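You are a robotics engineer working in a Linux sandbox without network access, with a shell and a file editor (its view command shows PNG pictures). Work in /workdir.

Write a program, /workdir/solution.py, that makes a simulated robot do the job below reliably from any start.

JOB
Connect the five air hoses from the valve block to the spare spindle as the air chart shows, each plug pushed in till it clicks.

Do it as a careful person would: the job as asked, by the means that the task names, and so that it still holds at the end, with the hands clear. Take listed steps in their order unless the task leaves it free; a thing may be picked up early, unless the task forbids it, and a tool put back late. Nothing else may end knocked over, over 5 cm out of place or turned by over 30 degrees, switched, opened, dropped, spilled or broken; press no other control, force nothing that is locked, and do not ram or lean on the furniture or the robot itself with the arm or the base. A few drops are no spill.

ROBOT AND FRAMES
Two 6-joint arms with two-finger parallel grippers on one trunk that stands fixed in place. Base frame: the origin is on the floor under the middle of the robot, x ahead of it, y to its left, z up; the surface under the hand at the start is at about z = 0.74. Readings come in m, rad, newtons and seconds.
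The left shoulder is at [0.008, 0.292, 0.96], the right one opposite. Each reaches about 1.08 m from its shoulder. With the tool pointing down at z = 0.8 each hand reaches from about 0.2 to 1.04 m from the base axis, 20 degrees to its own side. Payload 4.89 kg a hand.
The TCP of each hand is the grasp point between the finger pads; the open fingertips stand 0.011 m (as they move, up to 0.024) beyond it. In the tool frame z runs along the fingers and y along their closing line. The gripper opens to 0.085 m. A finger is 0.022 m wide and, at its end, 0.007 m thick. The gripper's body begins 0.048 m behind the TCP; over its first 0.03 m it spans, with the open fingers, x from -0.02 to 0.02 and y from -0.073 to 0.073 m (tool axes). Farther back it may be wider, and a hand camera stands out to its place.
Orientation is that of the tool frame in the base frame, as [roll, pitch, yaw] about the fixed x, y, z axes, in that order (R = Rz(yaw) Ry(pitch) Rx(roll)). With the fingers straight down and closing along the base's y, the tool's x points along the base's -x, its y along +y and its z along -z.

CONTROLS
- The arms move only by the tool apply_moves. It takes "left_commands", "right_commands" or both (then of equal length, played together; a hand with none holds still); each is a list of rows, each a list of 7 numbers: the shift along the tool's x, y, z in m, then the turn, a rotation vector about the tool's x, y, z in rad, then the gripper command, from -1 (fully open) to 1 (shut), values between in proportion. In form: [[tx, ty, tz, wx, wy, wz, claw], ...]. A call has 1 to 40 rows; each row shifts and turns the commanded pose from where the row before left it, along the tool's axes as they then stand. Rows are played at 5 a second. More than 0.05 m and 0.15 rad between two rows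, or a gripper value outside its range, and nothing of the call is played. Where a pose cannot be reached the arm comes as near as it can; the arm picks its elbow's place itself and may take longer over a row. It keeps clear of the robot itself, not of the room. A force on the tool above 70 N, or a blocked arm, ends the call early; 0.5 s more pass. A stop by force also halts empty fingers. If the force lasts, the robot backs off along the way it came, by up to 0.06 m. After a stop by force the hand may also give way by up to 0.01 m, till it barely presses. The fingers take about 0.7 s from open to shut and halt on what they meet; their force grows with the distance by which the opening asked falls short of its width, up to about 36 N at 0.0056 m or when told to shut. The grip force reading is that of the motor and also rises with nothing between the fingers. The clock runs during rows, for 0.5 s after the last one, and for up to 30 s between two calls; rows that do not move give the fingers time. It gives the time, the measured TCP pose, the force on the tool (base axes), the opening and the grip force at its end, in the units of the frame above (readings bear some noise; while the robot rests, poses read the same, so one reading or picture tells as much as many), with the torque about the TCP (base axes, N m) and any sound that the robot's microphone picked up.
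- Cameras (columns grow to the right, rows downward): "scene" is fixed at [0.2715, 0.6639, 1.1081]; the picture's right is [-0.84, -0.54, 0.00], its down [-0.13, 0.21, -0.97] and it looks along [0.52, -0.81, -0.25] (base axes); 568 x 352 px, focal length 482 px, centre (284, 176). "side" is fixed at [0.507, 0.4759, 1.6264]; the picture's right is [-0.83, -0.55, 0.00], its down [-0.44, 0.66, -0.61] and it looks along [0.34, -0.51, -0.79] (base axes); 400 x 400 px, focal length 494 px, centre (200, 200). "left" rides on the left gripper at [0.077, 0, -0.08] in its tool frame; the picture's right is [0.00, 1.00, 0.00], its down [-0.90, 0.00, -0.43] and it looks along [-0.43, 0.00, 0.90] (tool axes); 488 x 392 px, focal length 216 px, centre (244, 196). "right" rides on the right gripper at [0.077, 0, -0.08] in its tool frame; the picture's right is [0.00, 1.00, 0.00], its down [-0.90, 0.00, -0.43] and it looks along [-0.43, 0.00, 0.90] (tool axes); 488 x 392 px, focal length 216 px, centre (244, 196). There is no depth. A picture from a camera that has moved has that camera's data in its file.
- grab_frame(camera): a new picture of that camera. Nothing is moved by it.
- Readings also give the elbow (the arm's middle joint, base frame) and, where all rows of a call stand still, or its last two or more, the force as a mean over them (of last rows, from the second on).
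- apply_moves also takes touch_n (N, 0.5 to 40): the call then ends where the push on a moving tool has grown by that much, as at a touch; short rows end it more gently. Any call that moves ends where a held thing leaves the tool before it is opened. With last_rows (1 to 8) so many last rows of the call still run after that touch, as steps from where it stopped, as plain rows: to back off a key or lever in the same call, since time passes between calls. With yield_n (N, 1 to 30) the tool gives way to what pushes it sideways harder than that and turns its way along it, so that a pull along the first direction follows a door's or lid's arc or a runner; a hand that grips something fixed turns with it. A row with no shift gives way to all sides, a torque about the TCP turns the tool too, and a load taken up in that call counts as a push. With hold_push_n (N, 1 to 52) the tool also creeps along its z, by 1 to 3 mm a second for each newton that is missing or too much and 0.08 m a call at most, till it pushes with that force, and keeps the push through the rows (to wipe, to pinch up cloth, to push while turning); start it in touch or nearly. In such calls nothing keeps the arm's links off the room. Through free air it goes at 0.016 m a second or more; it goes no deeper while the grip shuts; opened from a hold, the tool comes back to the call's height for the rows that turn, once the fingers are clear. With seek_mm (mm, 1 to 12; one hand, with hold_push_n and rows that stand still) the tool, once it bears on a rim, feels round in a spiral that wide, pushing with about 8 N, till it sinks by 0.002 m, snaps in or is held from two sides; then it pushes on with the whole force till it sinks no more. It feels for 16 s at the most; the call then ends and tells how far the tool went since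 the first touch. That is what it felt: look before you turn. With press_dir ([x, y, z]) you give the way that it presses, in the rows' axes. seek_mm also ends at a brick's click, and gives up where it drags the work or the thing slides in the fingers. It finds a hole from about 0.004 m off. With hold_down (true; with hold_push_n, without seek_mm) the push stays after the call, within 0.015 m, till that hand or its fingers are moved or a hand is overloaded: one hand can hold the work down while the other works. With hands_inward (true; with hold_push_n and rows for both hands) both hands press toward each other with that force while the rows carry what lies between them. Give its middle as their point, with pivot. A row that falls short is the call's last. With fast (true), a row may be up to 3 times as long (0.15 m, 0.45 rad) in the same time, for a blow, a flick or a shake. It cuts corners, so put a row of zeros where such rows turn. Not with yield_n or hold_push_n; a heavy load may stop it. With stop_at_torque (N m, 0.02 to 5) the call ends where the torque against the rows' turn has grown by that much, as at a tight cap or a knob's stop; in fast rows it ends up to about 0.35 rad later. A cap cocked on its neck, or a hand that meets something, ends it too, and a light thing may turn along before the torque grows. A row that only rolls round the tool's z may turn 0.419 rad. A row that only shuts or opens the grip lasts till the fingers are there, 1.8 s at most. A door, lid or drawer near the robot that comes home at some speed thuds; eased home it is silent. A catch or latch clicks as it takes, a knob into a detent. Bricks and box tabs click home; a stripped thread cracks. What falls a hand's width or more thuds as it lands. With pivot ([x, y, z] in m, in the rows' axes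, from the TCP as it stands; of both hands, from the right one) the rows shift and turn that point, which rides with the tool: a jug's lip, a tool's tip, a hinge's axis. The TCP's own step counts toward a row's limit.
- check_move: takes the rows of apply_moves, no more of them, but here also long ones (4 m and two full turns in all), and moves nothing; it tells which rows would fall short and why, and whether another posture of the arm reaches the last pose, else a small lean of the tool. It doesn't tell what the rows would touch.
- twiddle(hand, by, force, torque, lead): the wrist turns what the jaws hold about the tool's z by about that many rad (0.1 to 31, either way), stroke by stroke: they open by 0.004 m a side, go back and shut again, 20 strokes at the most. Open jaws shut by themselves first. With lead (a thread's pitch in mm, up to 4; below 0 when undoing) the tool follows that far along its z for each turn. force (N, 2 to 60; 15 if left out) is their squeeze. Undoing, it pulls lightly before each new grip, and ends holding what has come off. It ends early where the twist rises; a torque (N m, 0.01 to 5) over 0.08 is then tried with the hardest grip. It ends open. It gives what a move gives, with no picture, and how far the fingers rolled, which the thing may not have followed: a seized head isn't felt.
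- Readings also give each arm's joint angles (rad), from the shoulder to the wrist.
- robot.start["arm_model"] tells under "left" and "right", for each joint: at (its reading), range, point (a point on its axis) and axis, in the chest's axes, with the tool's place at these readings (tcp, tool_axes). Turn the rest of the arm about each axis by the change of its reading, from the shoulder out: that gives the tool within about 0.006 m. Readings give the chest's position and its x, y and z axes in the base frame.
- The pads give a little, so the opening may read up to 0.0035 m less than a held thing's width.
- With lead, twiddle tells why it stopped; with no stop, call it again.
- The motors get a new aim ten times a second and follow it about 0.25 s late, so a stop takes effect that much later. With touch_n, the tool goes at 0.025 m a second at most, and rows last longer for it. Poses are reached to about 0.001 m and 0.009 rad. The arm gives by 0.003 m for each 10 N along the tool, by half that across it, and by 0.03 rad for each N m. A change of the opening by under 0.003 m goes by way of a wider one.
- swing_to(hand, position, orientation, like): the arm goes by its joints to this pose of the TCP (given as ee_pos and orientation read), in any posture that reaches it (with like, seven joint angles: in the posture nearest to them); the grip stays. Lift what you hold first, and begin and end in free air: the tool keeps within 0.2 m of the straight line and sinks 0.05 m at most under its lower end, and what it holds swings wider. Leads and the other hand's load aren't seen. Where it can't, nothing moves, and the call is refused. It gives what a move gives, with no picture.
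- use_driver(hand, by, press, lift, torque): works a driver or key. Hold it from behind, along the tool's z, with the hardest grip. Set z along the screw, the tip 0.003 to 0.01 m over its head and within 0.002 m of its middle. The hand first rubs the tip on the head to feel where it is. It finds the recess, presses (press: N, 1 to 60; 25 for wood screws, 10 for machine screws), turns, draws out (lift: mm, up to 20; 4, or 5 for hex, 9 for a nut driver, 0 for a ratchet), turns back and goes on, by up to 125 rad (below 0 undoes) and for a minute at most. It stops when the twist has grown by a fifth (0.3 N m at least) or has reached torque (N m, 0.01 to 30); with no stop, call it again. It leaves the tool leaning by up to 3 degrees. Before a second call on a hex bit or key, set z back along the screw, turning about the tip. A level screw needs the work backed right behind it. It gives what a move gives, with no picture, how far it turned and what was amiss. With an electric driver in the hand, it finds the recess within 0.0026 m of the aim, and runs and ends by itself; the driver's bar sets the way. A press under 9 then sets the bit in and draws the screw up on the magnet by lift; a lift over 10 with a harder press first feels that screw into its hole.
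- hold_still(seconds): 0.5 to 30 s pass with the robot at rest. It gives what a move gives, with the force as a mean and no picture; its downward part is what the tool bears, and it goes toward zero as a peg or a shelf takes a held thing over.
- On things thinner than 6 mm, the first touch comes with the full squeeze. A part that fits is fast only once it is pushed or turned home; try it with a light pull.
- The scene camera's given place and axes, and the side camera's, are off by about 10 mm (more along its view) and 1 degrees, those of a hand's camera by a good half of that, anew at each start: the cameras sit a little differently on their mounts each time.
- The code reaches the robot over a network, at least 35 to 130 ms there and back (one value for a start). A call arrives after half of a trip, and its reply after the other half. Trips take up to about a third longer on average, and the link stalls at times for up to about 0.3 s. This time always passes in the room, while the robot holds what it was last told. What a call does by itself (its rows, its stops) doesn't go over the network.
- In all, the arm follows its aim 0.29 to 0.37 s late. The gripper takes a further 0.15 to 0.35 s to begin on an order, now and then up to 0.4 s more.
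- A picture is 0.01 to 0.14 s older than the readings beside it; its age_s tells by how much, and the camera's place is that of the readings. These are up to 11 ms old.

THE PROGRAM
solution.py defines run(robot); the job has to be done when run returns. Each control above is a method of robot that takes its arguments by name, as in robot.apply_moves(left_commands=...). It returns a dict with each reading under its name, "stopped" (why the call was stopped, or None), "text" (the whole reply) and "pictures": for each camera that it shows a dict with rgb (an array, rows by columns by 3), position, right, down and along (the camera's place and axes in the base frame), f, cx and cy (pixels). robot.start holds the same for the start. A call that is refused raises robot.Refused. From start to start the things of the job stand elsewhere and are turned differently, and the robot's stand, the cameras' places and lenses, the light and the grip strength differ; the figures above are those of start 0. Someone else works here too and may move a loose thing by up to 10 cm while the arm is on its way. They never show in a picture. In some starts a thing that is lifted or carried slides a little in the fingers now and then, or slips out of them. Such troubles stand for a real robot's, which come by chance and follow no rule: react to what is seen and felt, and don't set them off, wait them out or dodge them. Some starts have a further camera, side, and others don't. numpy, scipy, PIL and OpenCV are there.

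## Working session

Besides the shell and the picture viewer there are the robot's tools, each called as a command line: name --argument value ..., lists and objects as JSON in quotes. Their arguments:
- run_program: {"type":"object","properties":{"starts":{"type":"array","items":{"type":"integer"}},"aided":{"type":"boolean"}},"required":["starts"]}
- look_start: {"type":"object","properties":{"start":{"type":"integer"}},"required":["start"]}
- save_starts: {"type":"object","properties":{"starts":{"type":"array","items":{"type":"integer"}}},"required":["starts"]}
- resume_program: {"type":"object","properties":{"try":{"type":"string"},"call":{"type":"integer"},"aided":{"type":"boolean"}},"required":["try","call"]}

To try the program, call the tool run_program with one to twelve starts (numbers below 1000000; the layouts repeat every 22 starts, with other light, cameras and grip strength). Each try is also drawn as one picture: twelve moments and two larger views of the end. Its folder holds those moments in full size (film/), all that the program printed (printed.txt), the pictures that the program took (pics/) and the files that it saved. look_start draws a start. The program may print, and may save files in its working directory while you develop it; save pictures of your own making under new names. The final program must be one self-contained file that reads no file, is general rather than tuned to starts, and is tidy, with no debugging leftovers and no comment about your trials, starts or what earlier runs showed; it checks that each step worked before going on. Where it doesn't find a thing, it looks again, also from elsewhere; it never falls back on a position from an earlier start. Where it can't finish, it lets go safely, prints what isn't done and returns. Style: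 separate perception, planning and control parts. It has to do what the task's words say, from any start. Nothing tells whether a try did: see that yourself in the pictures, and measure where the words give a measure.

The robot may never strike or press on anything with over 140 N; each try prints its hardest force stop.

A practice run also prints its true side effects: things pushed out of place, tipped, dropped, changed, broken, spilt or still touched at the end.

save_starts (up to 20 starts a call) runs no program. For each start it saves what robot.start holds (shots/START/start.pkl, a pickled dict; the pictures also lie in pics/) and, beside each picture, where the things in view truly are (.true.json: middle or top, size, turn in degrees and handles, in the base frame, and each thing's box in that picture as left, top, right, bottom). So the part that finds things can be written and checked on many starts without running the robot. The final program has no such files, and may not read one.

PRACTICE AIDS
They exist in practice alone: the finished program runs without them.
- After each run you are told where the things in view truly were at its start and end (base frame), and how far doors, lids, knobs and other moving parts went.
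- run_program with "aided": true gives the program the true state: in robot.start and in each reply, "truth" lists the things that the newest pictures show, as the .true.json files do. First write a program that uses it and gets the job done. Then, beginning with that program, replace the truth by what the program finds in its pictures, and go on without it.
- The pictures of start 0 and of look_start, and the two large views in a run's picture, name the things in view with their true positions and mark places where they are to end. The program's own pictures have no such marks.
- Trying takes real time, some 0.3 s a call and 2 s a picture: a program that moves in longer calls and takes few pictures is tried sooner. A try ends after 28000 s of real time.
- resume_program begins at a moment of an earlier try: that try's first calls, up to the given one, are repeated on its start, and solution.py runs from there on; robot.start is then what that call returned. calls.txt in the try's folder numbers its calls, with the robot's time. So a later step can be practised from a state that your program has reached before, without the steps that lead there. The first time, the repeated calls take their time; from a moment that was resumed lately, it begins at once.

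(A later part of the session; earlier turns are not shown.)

View /workdir/v/a.png

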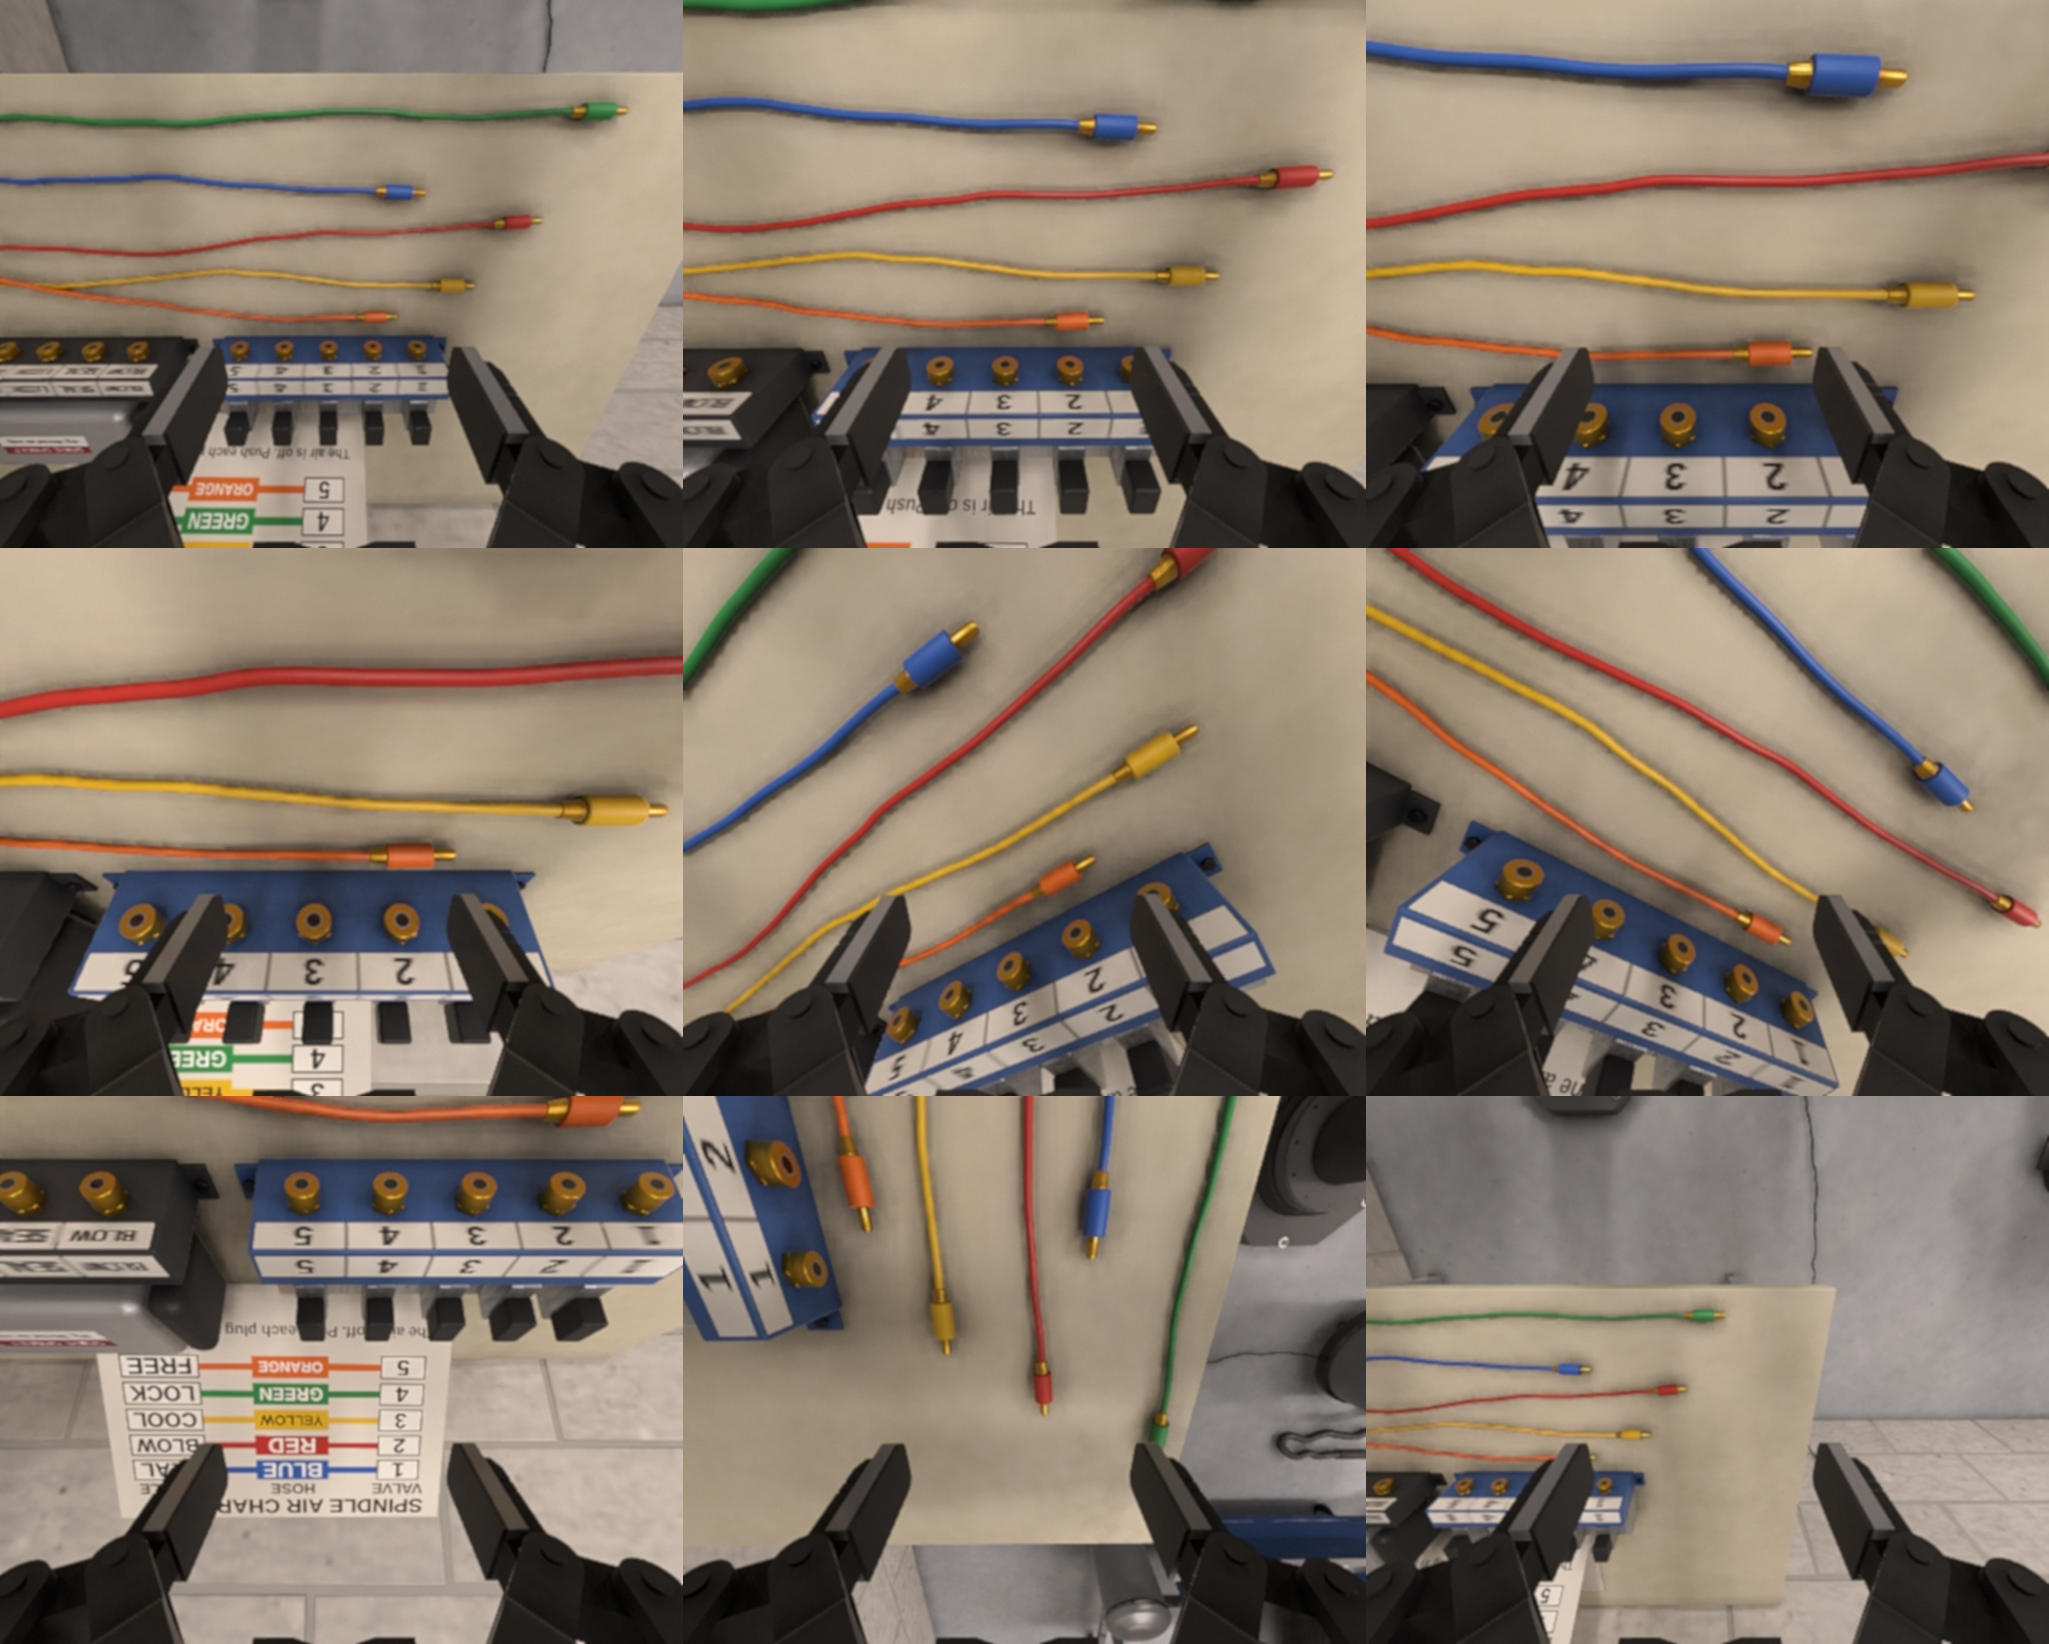

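View /workdir/v/b.png

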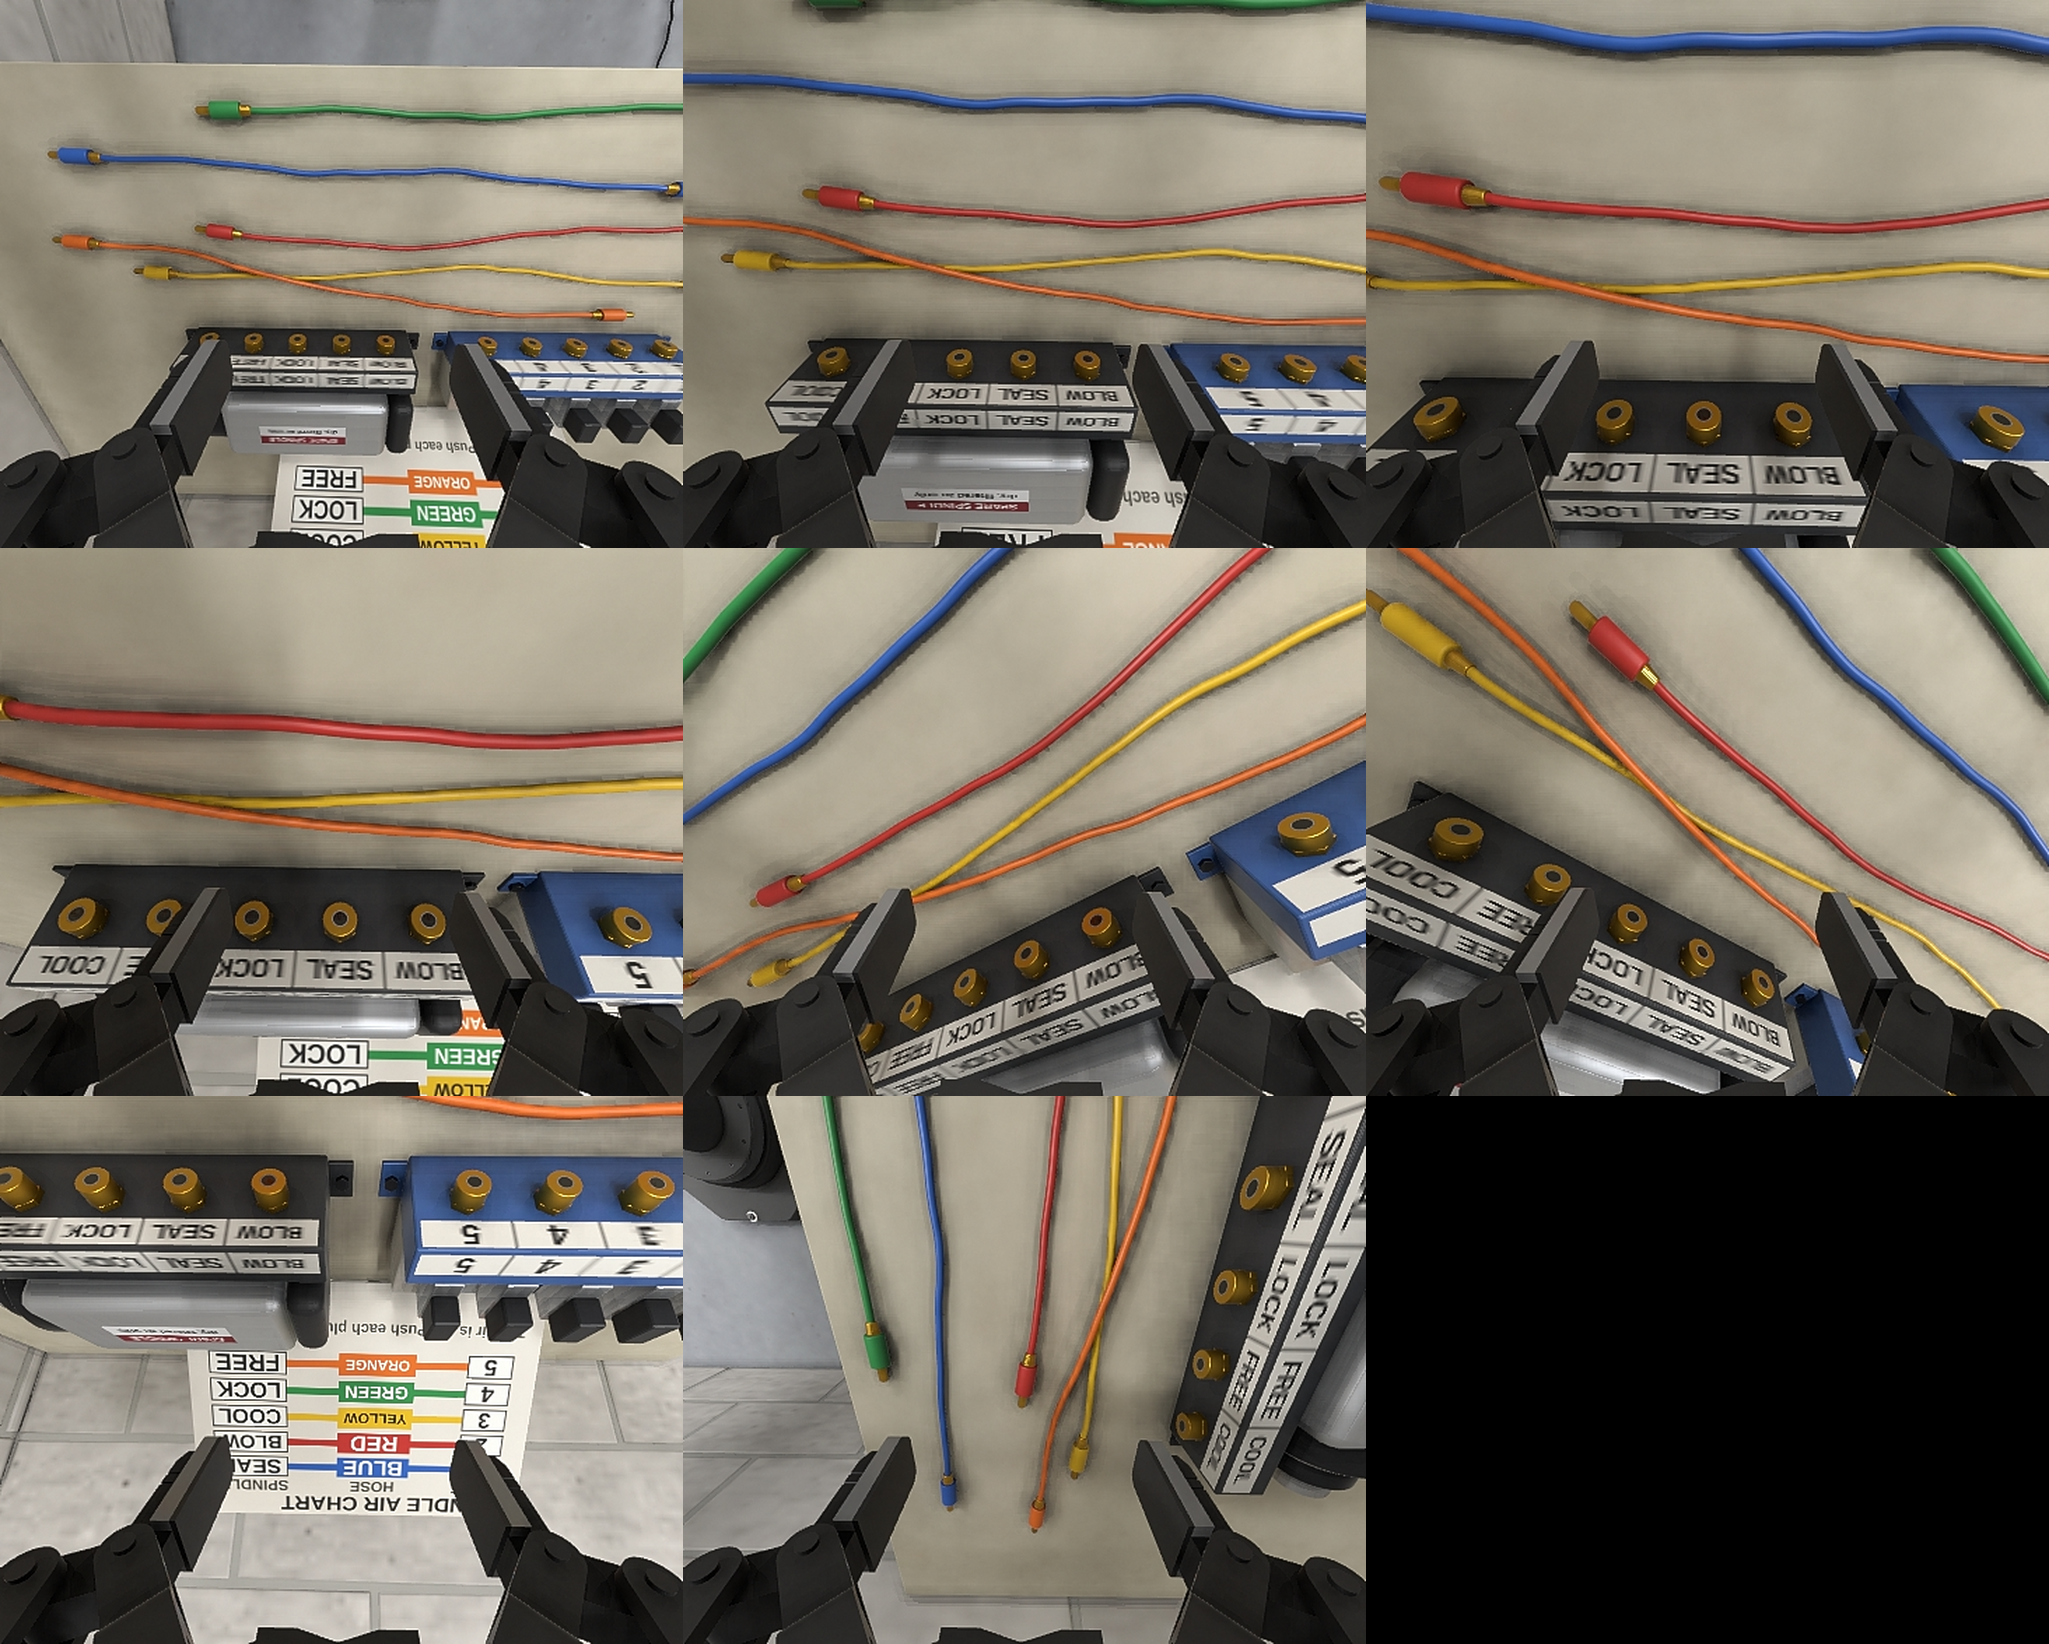

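```bash
cd /workdir; cat > tools/an1.py <<'E'
import pickle,numpy as np,cv2
from scipy.spatial.transform import Rotation as Rot
np.set_printoptions(precision=4,suppress=True,linewidth=160)
L=pickle.load(open('runs/004_start3/log.pkl','rb'))
for p in L:
    t,R=p['pose']; C=np.c_[p['right'],p['down'],p['along']]
    print(p['hand'],R.T@(p['position']-t),Rot.from_matrix(R.T@C).as_euler('zxy'),p['age_s'])
from PIL import Image
a=L[3]['rgb'][230:310,40:400]; b=L[12]['rgb'][230:310,40:400]; c=L[2]['rgb'][10:90,280:488];d=L[11]['rgb'][100:180,0:152]
Image.fromarray(np.vstack([a,b,np.hstack([c,d])])).resize((1800,1200),Image.BICUBIC).save('v/a.png')
E
python3 tools/an1.py; cat runs/004_start3/pics/010_left.json
```

```text
left [ 0.0779 -0.0001 -0.0801] [ 1.5716  0.0015 -0.444 ] 0.023
left [ 0.0781  0.0001 -0.0796] [ 1.5715  0.0017 -0.4439] 0.039
left [ 0.0777  0.0002 -0.08  ] [ 1.5714  0.0019 -0.4437] 0.022
left [ 0.0777 -0.0001 -0.0807] [ 1.5717  0.0016 -0.4433] 0.029
left [ 0.0776 -0.0005 -0.0805] [ 1.5702  0.0018 -0.4427] 0.038
left [ 0.0781  0.     -0.0808] [ 1.5711  0.0013 -0.444 ] 0.051
left [ 0.077   0.     -0.0809] [ 1.5708  0.0012 -0.4433] 0.029
left [ 0.077   0.0007 -0.0805] [ 1.5741 -0.0013 -0.4439] 0.023
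left [ 0.078  -0.0002 -0.0807] [ 1.5701  0.0001 -0.4426] 0.048
right [ 0.0765 -0.0007 -0.0794] [ 1.5721 -0.0002 -0.4447] 0.038
right [ 0.0762 -0.0003 -0.0792] [ 1.5714  0.0018 -0.4437] 0.035
right [ 0.0764 -0.0004 -0.0791] [ 1.5714  0.0018 -0.4436] 0.05
right [ 0.0767 -0.0004 -0.079 ] [ 1.57    0.0013 -0.4435] 0.024
right [ 0.076   0.0002 -0.0799] [ 1.57    0.0017 -0.4429] 0.034
right [ 0.0763 -0.0006 -0.0794] [ 1.5723  0.0003 -0.4427] 0.023
right [ 0.0773 -0.0004 -0.0792] [ 1.5707  0.0007 -0.445 ] 0.044
right [ 0.0764  0.001  -0.0799] [ 1.5711  0.0022 -0.4448] 0.038
{"position": [0.6928, 0.1007, 0.8454], "right": [0.0031, 1.0, -0.0034], "down": [0.5863, 0.0009, 0.8101], "along": [0.8101, -0.0045, -0.5863], "f": 216.4, "cx": 244.0, "cy": 196.0, "age_s": 0.029}
```

View /workdir/v/a.png

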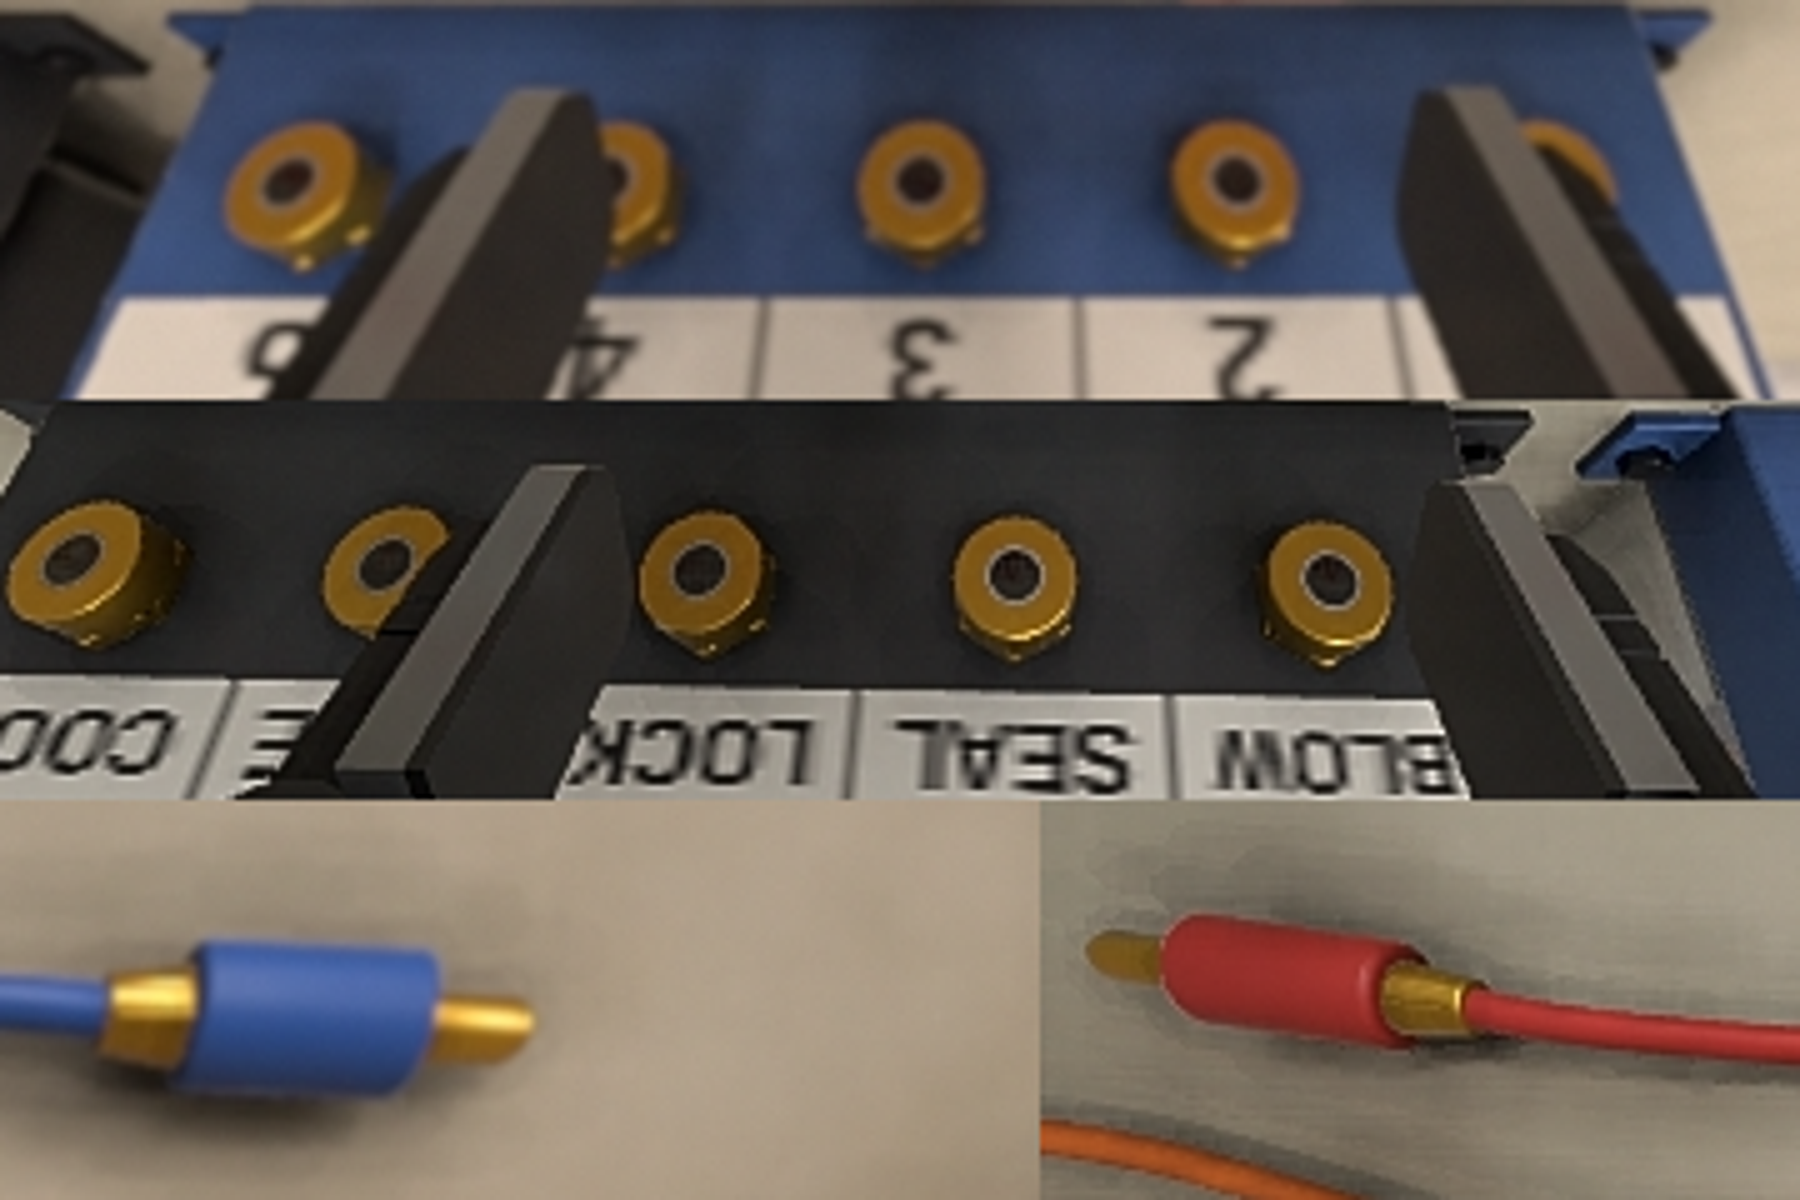

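```bash
cd /workdir; cat > tools/an2.py <<'E'
import pickle,numpy as np,cv2,sys
from scipy import ndimage as ndi
from scipy.optimize import least_squares
from scipy.spatial.transform import Rotation as Rot
np.set_printoptions(precision=4,suppress=True,linewidth=160)
L=pickle.load(open('runs/004_start3/log.pkl','rb'))
def holes(rgb):
    im=cv2.GaussianBlur(rgb.astype(np.float32),(0,0),0.6)
    w=im[...,0]-im[...,2]
    m=(w>0.5*im[...,0])&(w>35)
    lab,n=ndi.label(~m)
    out=[]
    for i,sl in enumerate(ndi.find_objects(lab),1):
        c=lab[sl]==i
        if not 8<c.sum()<500: continue
        s=tuple(slice(max(0,a.start-4),a.stop+4) for a in sl)
        c=lab[s]==i
        d2=ndi.binary_dilation(c,iterations=2); ring=ndi.binary_dilation(c,iterations=3)&~ndi.binary_dilation(c,iterations=1)
        if im[s][c].max(1).min()>90: continue
        lev=np.median(w[s][ring]); lo=np.percentile(w[s][c],20)
        wt=np.clip((lev-w[s])/(lev-lo)*1.6-0.3,0,1)*d2
        cy,cx=ndi.center_of_mass(wt)
        out.append((cx+s[1].start,cy+s[0].start,wt.sum()))
    return out
def proj(c,C,X,f=216.4):
    q=(X-c)@C; return np.c_[244+f*q[:,0]/q[:,2],196+f*q[:,1]/q[:,2]]
T0=np.array([0.077,0,-0.08]); a=0.4429
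C0=np.c_[[0,1,0],[-np.cos(a),0,-np.sin(a)],[-np.sin(a),0,np.cos(a)]]
for mode in ['cam','ee']:
  for hand in ['left','right']:
    V=[p for p in L if p['hand']==hand]
    obs=[]
    def cam(p):
        if mode=='cam': return p['position'],np.c_[p['right'],p['down'],p['along']]
        t,R=p['pose']; return t+R@T0,R@C0
    for k,p in enumerate(V):
        c,C=cam(p)
        for u,v,ar in holes(p['rgb']):
            d=C@np.array([(u-244)/216.4,(v-196)/216.4,1]); X=c+d*(0.785-c[2])/d[2]
            obs.append((k,u,v,X,ar))
    ys=np.array([0.2,0.153,0.107,0.06,0.012,-0.085,-0.132,-0.18,-0.228,-0.275])+ (0 if hand=='left' else 0.0)
    if mode=='cam': print(np.array([[o[0],*o[3][:2],o[4]] for o in obs]).round(3).tolist())
    obs=[(k,u,v,int(np.argmin(abs(ys-X[1])))) for k,u,v,X,ar in obs if abs(X[0]-0.88)<0.05]
    ids=sorted(set(o[3] for o in obs if sum(q[3]==o[3] for q in obs)>2)); obs=[o for o in obs if o[3] in ids]
    def res(x):
        r=[]
        for k,u,v,j in obs:
            c,C=cam(V[k]); c=c+C@x[:3]; C=C@Rot.from_rotvec(x[3:6]).as_matrix()
            r.append(proj(c,C,x[8+3*ids.index(j):][:3][None])[0]-[u+0.5,v+0.5])
        return np.r_[np.ravel(r),x[:3]/0.005*.2,x[3:6]/0.01*.2,x[6:8]]
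    x0=np.r_[np.zeros(8),np.ravel([[0.88,ys[j],0.785] for j in ids])]
    s=least_squares(res,x0,loss='soft_l1',f_scale=0.3,x_scale=1e-3)
    print(mode,hand,s.x[:6],'rms',np.sqrt(np.mean(s.fun[:-8]**2)),np.median(abs(s.fun[:-8]))); print(s.x[8:].reshape(-1,3), np.sqrt(np.diag(np.linalg.inv(s.jac.T@s.jac)))[:11]*0.2)
E
python3 tools/an2.py
```

```text
[[1.0, 0.876, 0.083, 18.851], [1.0, 0.877, 0.029, 18.644], [2.0, 0.877, 0.083, 76.995], [2.0, 0.876, 0.136, 68.364], [3.0, 0.88, -0.027, 92.972], [3.0, 0.879, 0.082, 93.919], [3.0, 0.878, 0.137, 98.084], [4.0, 0.875, 0.135, 46.147], [4.0, 0.875, 0.082, 30.693], [5.0, 0.878, -0.023, 75.429], [5.0, 0.878, 0.031, 60.537], [5.0, 0.878, 0.084, 36.454], [5.0, 0.878, 0.138, 24.173], [6.0, 0.877, -0.206, 65.823], [6.0, 0.877, 0.191, 58.166], [6.0, 0.877, -0.151, 56.499], [6.0, 0.877, -0.026, 59.441], [6.0, 0.877, 0.028, 61.488], [6.0, 0.877, 0.083, 59.932], [6.0, 0.877, 0.137, 49.769], [7.0, 0.876, 0.196, 50.413]]
cam left [ 0.0027 -0.0046 -0.0009 -0.0006 -0.0026  0.0029] rms 17.929874970471708 0.14680631610461603
[[ 0.8747  0.1391  0.7824]
 [ 0.8743  0.0851  0.7826]
 [ 0.8733 -0.0219  0.7833]] [0.0006 0.0011 0.0002 0.0025 0.0024 0.0008 0.2    0.2    0.0002 0.0003 0.0009]
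[[1.0, 0.87, -0.359, 30.652], [1.0, 0.872, -0.255, 30.488], [1.0, 0.873, -0.202, 31.31], [1.0, 0.874, -0.149, 26.583], [2.0, 0.869, -0.357, 80.149], [2.0, 0.872, -0.254, 84.187], [2.0, 0.873, -0.202, 90.417], [2.0, 0.874, -0.15, 88.026], [2.0, 0.877, -0.028, 88.349], [3.0, 0.757, -0.29, 358.832], [3.0, 0.861, -0.35, 95.432], [3.0, 0.866, -0.252, 102.542], [3.0, 0.868, -0.202, 107.251], [3.0, 0.87, -0.15, 106.306], [3.0, 0.876, -0.027, 99.716], [4.0, 0.878, -0.026, 112.104], [4.0, 0.875, -0.148, 28.842], [4.0, 0.873, -0.201, 45.545], [4.0, 0.872, -0.252, 40.616], [4.0, 0.869, -0.304, 38.484], [5.0, 0.872, -0.361, 98.913], [5.0, 0.873, -0.308, 81.043], [5.0, 0.873, -0.256, 63.642], [5.0, 0.874, -0.204, 52.99], [5.0, 0.875, -0.151, 36.363], [6.0, 0.872, -0.3, 55.482], [6.0, 0.873, -0.25, 74.859], [6.0, 0.873, -0.198, 72.355], [6.0, 0.875, -0.022, 77.265], [6.0, 0.876, 0.032, 77.242], [6.0, 0.877, 0.087, 76.639], [7.0, 0.877, -0.204, 87.022], [7.0, 0.876, -0.258, 57.68], [7.0, 0.875, -0.311, 44.936]]
cam right [-0.0003 -0.0043 -0.0005 -0.0119 -0.0042 -0.0137] rms 25.454299625329146 0.2556011542713179
[[ 0.8766 -0.0233  0.781 ]
 [ 0.8768 -0.1475  0.7809]
 [ 0.8762 -0.2018  0.7812]
 [ 0.8769 -0.3096  0.7805]] [0.0004 0.0004 0.0002 0.0014 0.0012 0.0008 0.2    0.2    0.0003 0.0004 0.0004]
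ee left [ 0.002  -0.0049 -0.0005 -0.0013 -0.0008  0.0042] rms 18.022171357833916 0.09725606623702276
[[ 0.8753  0.139   0.7817]
 [ 0.8751  0.0849  0.7819]
 [ 0.8743 -0.022   0.7823]] [0.0006 0.0012 0.0002 0.0027 0.0023 0.0008 0.2    0.2    0.0002 0.0003 0.001 ]
ee right [ 0.0003 -0.0043 -0.0007 -0.0134 -0.0048 -0.0132] rms 25.059138236948986 0.2350917143154021
[[ 0.8754 -0.0228  0.7825]
 [ 0.8761 -0.1464  0.7819]
 [ 0.8756 -0.2008  0.782 ]
 [ 0.8765 -0.309   0.7808]] [0.0003 0.0003 0.0002 0.0012 0.0011 0.0007 0.2    0.2    0.0003 0.0003 0.0004]
```

```bash
cd /workdir; sed -i 's/ys=np.array(\[0.2,.*\])+/ys=np.array([0.193,0.139,0.085,0.031,-0.023,-0.147,-0.201,-0.255,-0.309,-0.363])+/; s/if mode==.cam.: print(np.array.*/pass/' tools/an2.py; python3 tools/an2.py
```

```text
cam left [ 0.0019 -0.0037 -0.0006 -0.0014  0.0021  0.0027] rms 0.08873443534672987 0.04668820142325103
[[ 0.8747  0.1391  0.7835]
 [ 0.8747  0.0852  0.7834]
 [ 0.8752  0.0314  0.7829]
 [ 0.8745 -0.0226  0.7836]] [0.0005 0.0005 0.0002 0.0017 0.0018 0.0006 0.2    0.2    0.0002 0.0002 0.0005]
cam right [ 0.0004 -0.0038 -0.0005 -0.0097 -0.0064 -0.0143] rms 0.23164823054427303 0.12031596443212322
[[ 0.8768 -0.0233  0.7807]
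 [ 0.8766 -0.1474  0.7809]
 [ 0.8761 -0.2017  0.7813]
 [ 0.8759 -0.2556  0.7814]
 [ 0.876  -0.3095  0.7812]
 [ 0.8759 -0.3635  0.7814]] [0.0002 0.0003 0.0001 0.001  0.001  0.0005 0.2    0.2    0.0003 0.0002 0.0003]
ee left [ 0.0014 -0.0045 -0.0005 -0.002   0.0008  0.0044] rms 0.07398903465187068 0.039406772072894114
[[ 0.8753  0.1387  0.7824]
 [ 0.8752  0.0847  0.7824]
 [ 0.875   0.0309  0.7826]
 [ 0.8749 -0.0229  0.7825]] [0.0005 0.0005 0.0002 0.0017 0.0018 0.0006 0.2    0.2    0.0002 0.0002 0.0005]
ee right [ 0.0006 -0.0039 -0.0006 -0.0116 -0.0065 -0.0138] rms 0.23305661961888122 0.06755587796353524
[[ 0.8755 -0.0229  0.7822]
 [ 0.876  -0.1464  0.7818]
 [ 0.8755 -0.2008  0.782 ]
 [ 0.8755 -0.2548  0.7821]
 [ 0.8759 -0.309   0.7814]
 [ 0.8757 -0.3631  0.7818]] [0.0002 0.0002 0.0001 0.0009 0.0009 0.0005 0.2    0.2    0.0003 0.0002 0.0004]
```

```bash
cd /workdir; cat > tools/bot0.py <<'E'
import numpy as np, pickle, time
from scipy.spatial.transform import Rotation as Rot
np.set_printoptions(precision=4,suppress=True,linewidth=160)
def R_of(yaw, pitch=0.0, roll=0.0):
    return (Rot.from_euler('z',yaw)*Rot.from_euler('y',-pitch)*Rot.from_euler('x',roll)).as_matrix()@np.diag([-1.,1,-1])
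def claw(w): return 1-2*w/0.085
class Bot:
    def __init__(s,robot):
        s.r=robot; s.last=robot.start; s.claw={'left':-1.,'right':-1.}; s.log=[]
    def pose(s,h):
        return np.array(s.last[h+'_ee_pos']),Rot.from_euler('xyz',s.last[h+'_orientation']).as_matrix()
    def rows(s,h,p1,R1,step=0.04,turn=0.13):
        p0,R0=s.pose(h); w=Rot.from_matrix(R0.T@R1).as_rotvec(); d=np.asarray(p1)-p0
        n=int(max(1,np.ceil(np.linalg.norm(d)/step),np.ceil(np.linalg.norm(w)/turn)))
        return [list((R0@Rot.from_rotvec(w*i/n).as_matrix()).T@d/n)+list(w/n)+[s.claw[h]] for i in range(n)]
    def rep(s,h,tag=''):
        q,Q=s.pose(h); L=s.last
        extra=[l for l in L['text'].split('\n') if not l.startswith(('left_','right_','chest','time_s','left joints','right joints'))]
        print(tag,h,q,'w',L[h+'_width'],L[h+'_grip_force'],'F',L[h+'_wrist_force'],'T',L[h+'_wrist_torque'],L['stopped'],L['time_s'],extra)
    def go(s,h,p,R,step=0.04,still=0,**k):
        s.last=s.r.apply_moves(**{h+'_commands':s.rows(h,p,R,step)+[[0]*6+[s.claw[h]]]*still},**k)
        q,Q=s.pose(h)
        s.rep(h,f'go err {np.round((q-p)*1e3,1)} {np.round(Rot.from_matrix(Q@R.T).as_rotvec(),3)}')
    def still(s,h,n=1,**k):
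        s.last=s.r.apply_moves(**{h+'_commands':[[0]*6+[s.claw[h]]]*n},**k); s.rep(h,'still')
    def grip(s,h,c):
        s.claw[h]=c; s.still(h)
    def pic(s,h,tag=''):
        r=s.r.grab_frame(camera=h); p=dict(r['pictures'][h]); p['tag']=tag;p['hand']=h;p['truth']=r.get('truth')
        if h in s.claw: p['pose']=s.pose(h); p['width']=s.last[h+'_width']
        s.log.append(p); return r
    def save(s): pickle.dump(s.log,open('log.pkl','wb'))
def plugs(r,col):
    t=r['truth']; t=t['things'] if isinstance(t,dict) else t
    return [x for x in t if x['name']==col+' hose plug']
E
cat tools/bot0.py > solution.py; cat >> solution.py <<'E'
def run(robot):
    b=Bot(robot); h='left'
    b.claw[h]=claw(0.032)
    R=R_of(np.pi/2); P=np.array([0.811,0.235,0.0])
    b.go(h,P+[0,0,0.83],R); b.pic(h); b.still(h,2)
    b.go(h,P+[0,0,0.775],R,still=1); b.pic(h)
    b.go(h,P+[0,0,0.755],R,touch_n=4); b.still(h,3)
    z=b.pose(h)[0][2]
    b.go(h,P+[0,0,z+0.002],R,still=2); b.pic(h)
    b.grip(h,1.); b.pic(h); z=b.pose(h)[0][2]
    b.go(h,P+[-0.02,0,0.82],R,still=2); b.pic(h)
    R=R_of(0); zz=z+0.034
    b.go(h,[0.80,0.085,0.82],R,still=2); print(plugs(b.pic(h),'yellow')); b.pic('side')
    b.go(h,[0.835,0.085,zz],R,still=2); print(plugs(b.pic(h),'yellow'))
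    for x in np.arange(0.843,0.872,0.002):
        b.last=robot.apply_moves(left_commands=[[-0.002 if x>0.8435 else -0.008,0,0,0,0,0,1]]+[[0]*6+[1]]*2); b.rep(h)
        if b.last['left_wrist_force'][0]<-30: break
    print(plugs(b.pic(h),'yellow'))
    for i in range(5):
        b.last=robot.apply_moves(left_commands=[[0.002,0,0,0,0,0,1]]+[[0]*6+[1]]*2); b.rep(h)
        if b.last['left_wrist_force'][0]>8: break
    b.grip(h,claw(0.028))
    b.go(h,b.pose(h)[0]+[0,0,0.06],R); print(plugs(b.pic(h),'yellow'))
    b.save()
E
```

```text
(no output)
```

run_program --starts '[3]' --aided true

```text
start 3: the program ran to its end; ended at 48 s after 42 calls; force stops 0; side effects: none; picture: runs/005_start3/film.png
truly, at the start (base frame, m): green air hose middle [0.627, 0.015, 0.744]; green hose plug middle [0.623, 0.349, 0.748], turned 2.0 degrees; green hose plug middle [0.629, -0.318, 0.748], turned 180.0 degrees; blue air hose middle [0.685, -0.157, 0.744]; blue hose plug middle [0.699, 0.165, 0.748], turned 149.0 degrees; blue hose plug middle [0.672, -0.478, 0.748], turned 6.0 degrees; orange air hose middle [0.824, -0.184, 0.745]; orange hose plug middle [0.856, 0.146, 0.748], turned 3.0 degrees; orange hose plug middle [0.766, -0.511, 0.748], turned 174.0 degrees; red air hose middle [0.754, -0.023, 0.744]; red hose plug middle [0.732, 0.297, 0.748], turned 5.0 degrees; red hose plug middle [0.751, -0.343, 0.748], turned 171.0 degrees; yellow air hose middle [0.806, -0.095, 0.744]; yellow hose plug middle [0.811, 0.237, 0.748], turned 1.0 degrees; yellow hose plug middle [0.805, -0.428, 0.748], turned 174.0 degrees
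truly, at the end (base frame, m): green air hose middle [0.627, 0.015, 0.744]; green hose plug middle [0.623, 0.349, 0.748], turned 2.0 degrees; green hose plug middle [0.629, -0.318, 0.748], turned 180.0 degrees; blue air hose middle [0.685, -0.157, 0.744]; blue hose plug middle [0.699, 0.165, 0.748], turned 107.0 degrees; blue hose plug middle [0.672, -0.478, 0.748], turned 11.0 degrees; orange air hose middle [0.827, -0.185, 0.745]; orange hose plug middle [0.856, 0.146, 0.748], turned 3.0 degrees; orange hose plug middle [0.765, -0.512, 0.748], turned 168.0 degrees; red air hose middle [0.753, -0.023, 0.744]; red hose plug middle [0.734, 0.298, 0.748], turned -177.0 degrees; red hose plug middle [0.754, -0.344, 0.748], turned -5.0 degrees; yellow air hose middle [0.777, -0.133, 0.751]; yellow hose plug middle [0.864, 0.085, 0.782], turned -82.0 degrees; yellow hose plug middle [0.805, -0.442, 0.748], turned 171.0 degrees; air chart middle [1.13, -0.078, 0.873], turned -91.0 degrees
.8487 0.0847 0.7978] w 0.0155 30.0 F [0.1, 0.0, -0.6] T [0.01, -0.02, 0.02] None 24.0 []
 left [0.8516 0.0851 0.7992] w 0.0155 29.7 F [-0.6, -1.6, 2.4] T [-0.01, -0.07, -0.01] None 25.4 []
 left [0.8534 0.085  0.7995] w 0.0155 29.9 F [-3.4, -0.3, 2.8] T [-0.01, 0.0, 0.01] None 26.7 []
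 left [0.8537 0.0852 0.7994] w 0.0155 30.0 F [-4.6, -0.3, 3.6] T [0.0, -0.02, -0.01] None 28.0 []
 left [0.8556 0.0853 0.7992] w 0.0155 29.9 F [-2.6, -1.9, 3.2] T [-0.01, 0.0, -0.03] None 29.3 []
 left [0.8573 0.0852 0.7992] w 0.0155 29.6 F [-6.5, -0.8, 5.2] T [0.01, -0.07, -0.01] None 30.6 []
 left [0.8583 0.0847 0.7994] w 0.0155 29.4 F [-9.4, 1.7, 4.5] T [0.01, 0.02, -0.01] None 31.9 []
 left [0.8592 0.0851 0.7994] w 0.0155 29.6 F [-12.4, 1.0, 4.1] T [0.03, 0.12, 0.02] None 33.3 []
 left [0.863  0.085  0.7994] w 0.0155 29.4 F [-10.3, 1.4, 6.2] T [0.07, 0.05, 0.06] None 34.6 ['heard: snap']
 left [0.8635 0.085  0.7994] w 0.0155 30.2 F [-13.4, 2.3, 5.1] T [0.0, 0.06, 0.02] None 35.9 []
 left [0.8638 0.0849 0.7994] w 0.0155 30.1 F [-23.0, 3.9, 7.4] T [0.08, 0.15, 0.02] None 37.2 []
 left [0.864  0.0849 0.7993] w 0.0155 29.6 F [-26.2, 5.3, 9.7] T [0.13, 0.25, 0.07] None 38.5 []
[{'name': 'yellow hose plug', 'centre': [0.865, 0.085, 0.782], 'size': [0.016, 0.016, 0.053], 'yaw': -90.0, 'tilt': 90, 'foot_top_z': [0.773, 0.791]}, {'name': 'yellow hose plug', 'centre': [0.805, -0.442, 0.748], 'size': [0.016, 0.016, 0.053], 'yaw': 171.0, 'tilt': 90, 'foot_top_z': [0.738, 0.758]}]
 left [0.864  0.0849 0.7992] w 0.0155 29.8 F [-21.8, 3.4, 8.6] T [0.08, 0.23, 0.07] None 39.9 []
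 left [0.8639 0.085  0.7992] w 0.0155 29.9 F [-13.4, 0.7, 5.0] T [0.06, 0.18, 0.02] None 41.2 []
 left [0.8639 0.085  0.7991] w 0.0155 29.8 F [-7.9, 1.7, 4.8] T [0.03, 0.13, 0.0] None 42.5 []
 left [0.8637 0.085  0.799 ] w 0.0155 30.4 F [-0.6, 0.0, 2.4] T [-0.01, 0.02, 0.01] None 43.9 []
 left [0.8635 0.085  0.7989] w 0.0155 29.8 F [5.4, 0.8, 1.4] T [0.05, -0.11, 0.0] None 45.2 []
still left [0.8635 0.085  0.7989] w 0.028 0.0 F [0.2, 0.5, -0.6] T [-0.01, 0.0, 0.0] None 46.9 []
go err [-2.6 -0.3 -1.4] [ 0.006  0.005 -0.002] left [0.8609 0.0847 0.8575] w 0.028 0.1 F [0.3, -0.5, 0.0] T [0.03, -0.02, -0.01] None 48.0 []
[{'name': 'yellow hose plug', 'centre': [0.864, 0.085, 0.782], 'size': [0.016, 0.016, 0.053], 'yaw': -82.0, 'tilt': 91, 'foot_top_z': [0.772, 0.791]}, {'name': 'yellow hose plug', 'centre': [0.805, -0.442, 0.748], 'size': [0.016, 0.016, 0.053], 'yaw': 171.0, 'tilt': 90, 'foot_top_z': [0.738, 0.758]}]
```

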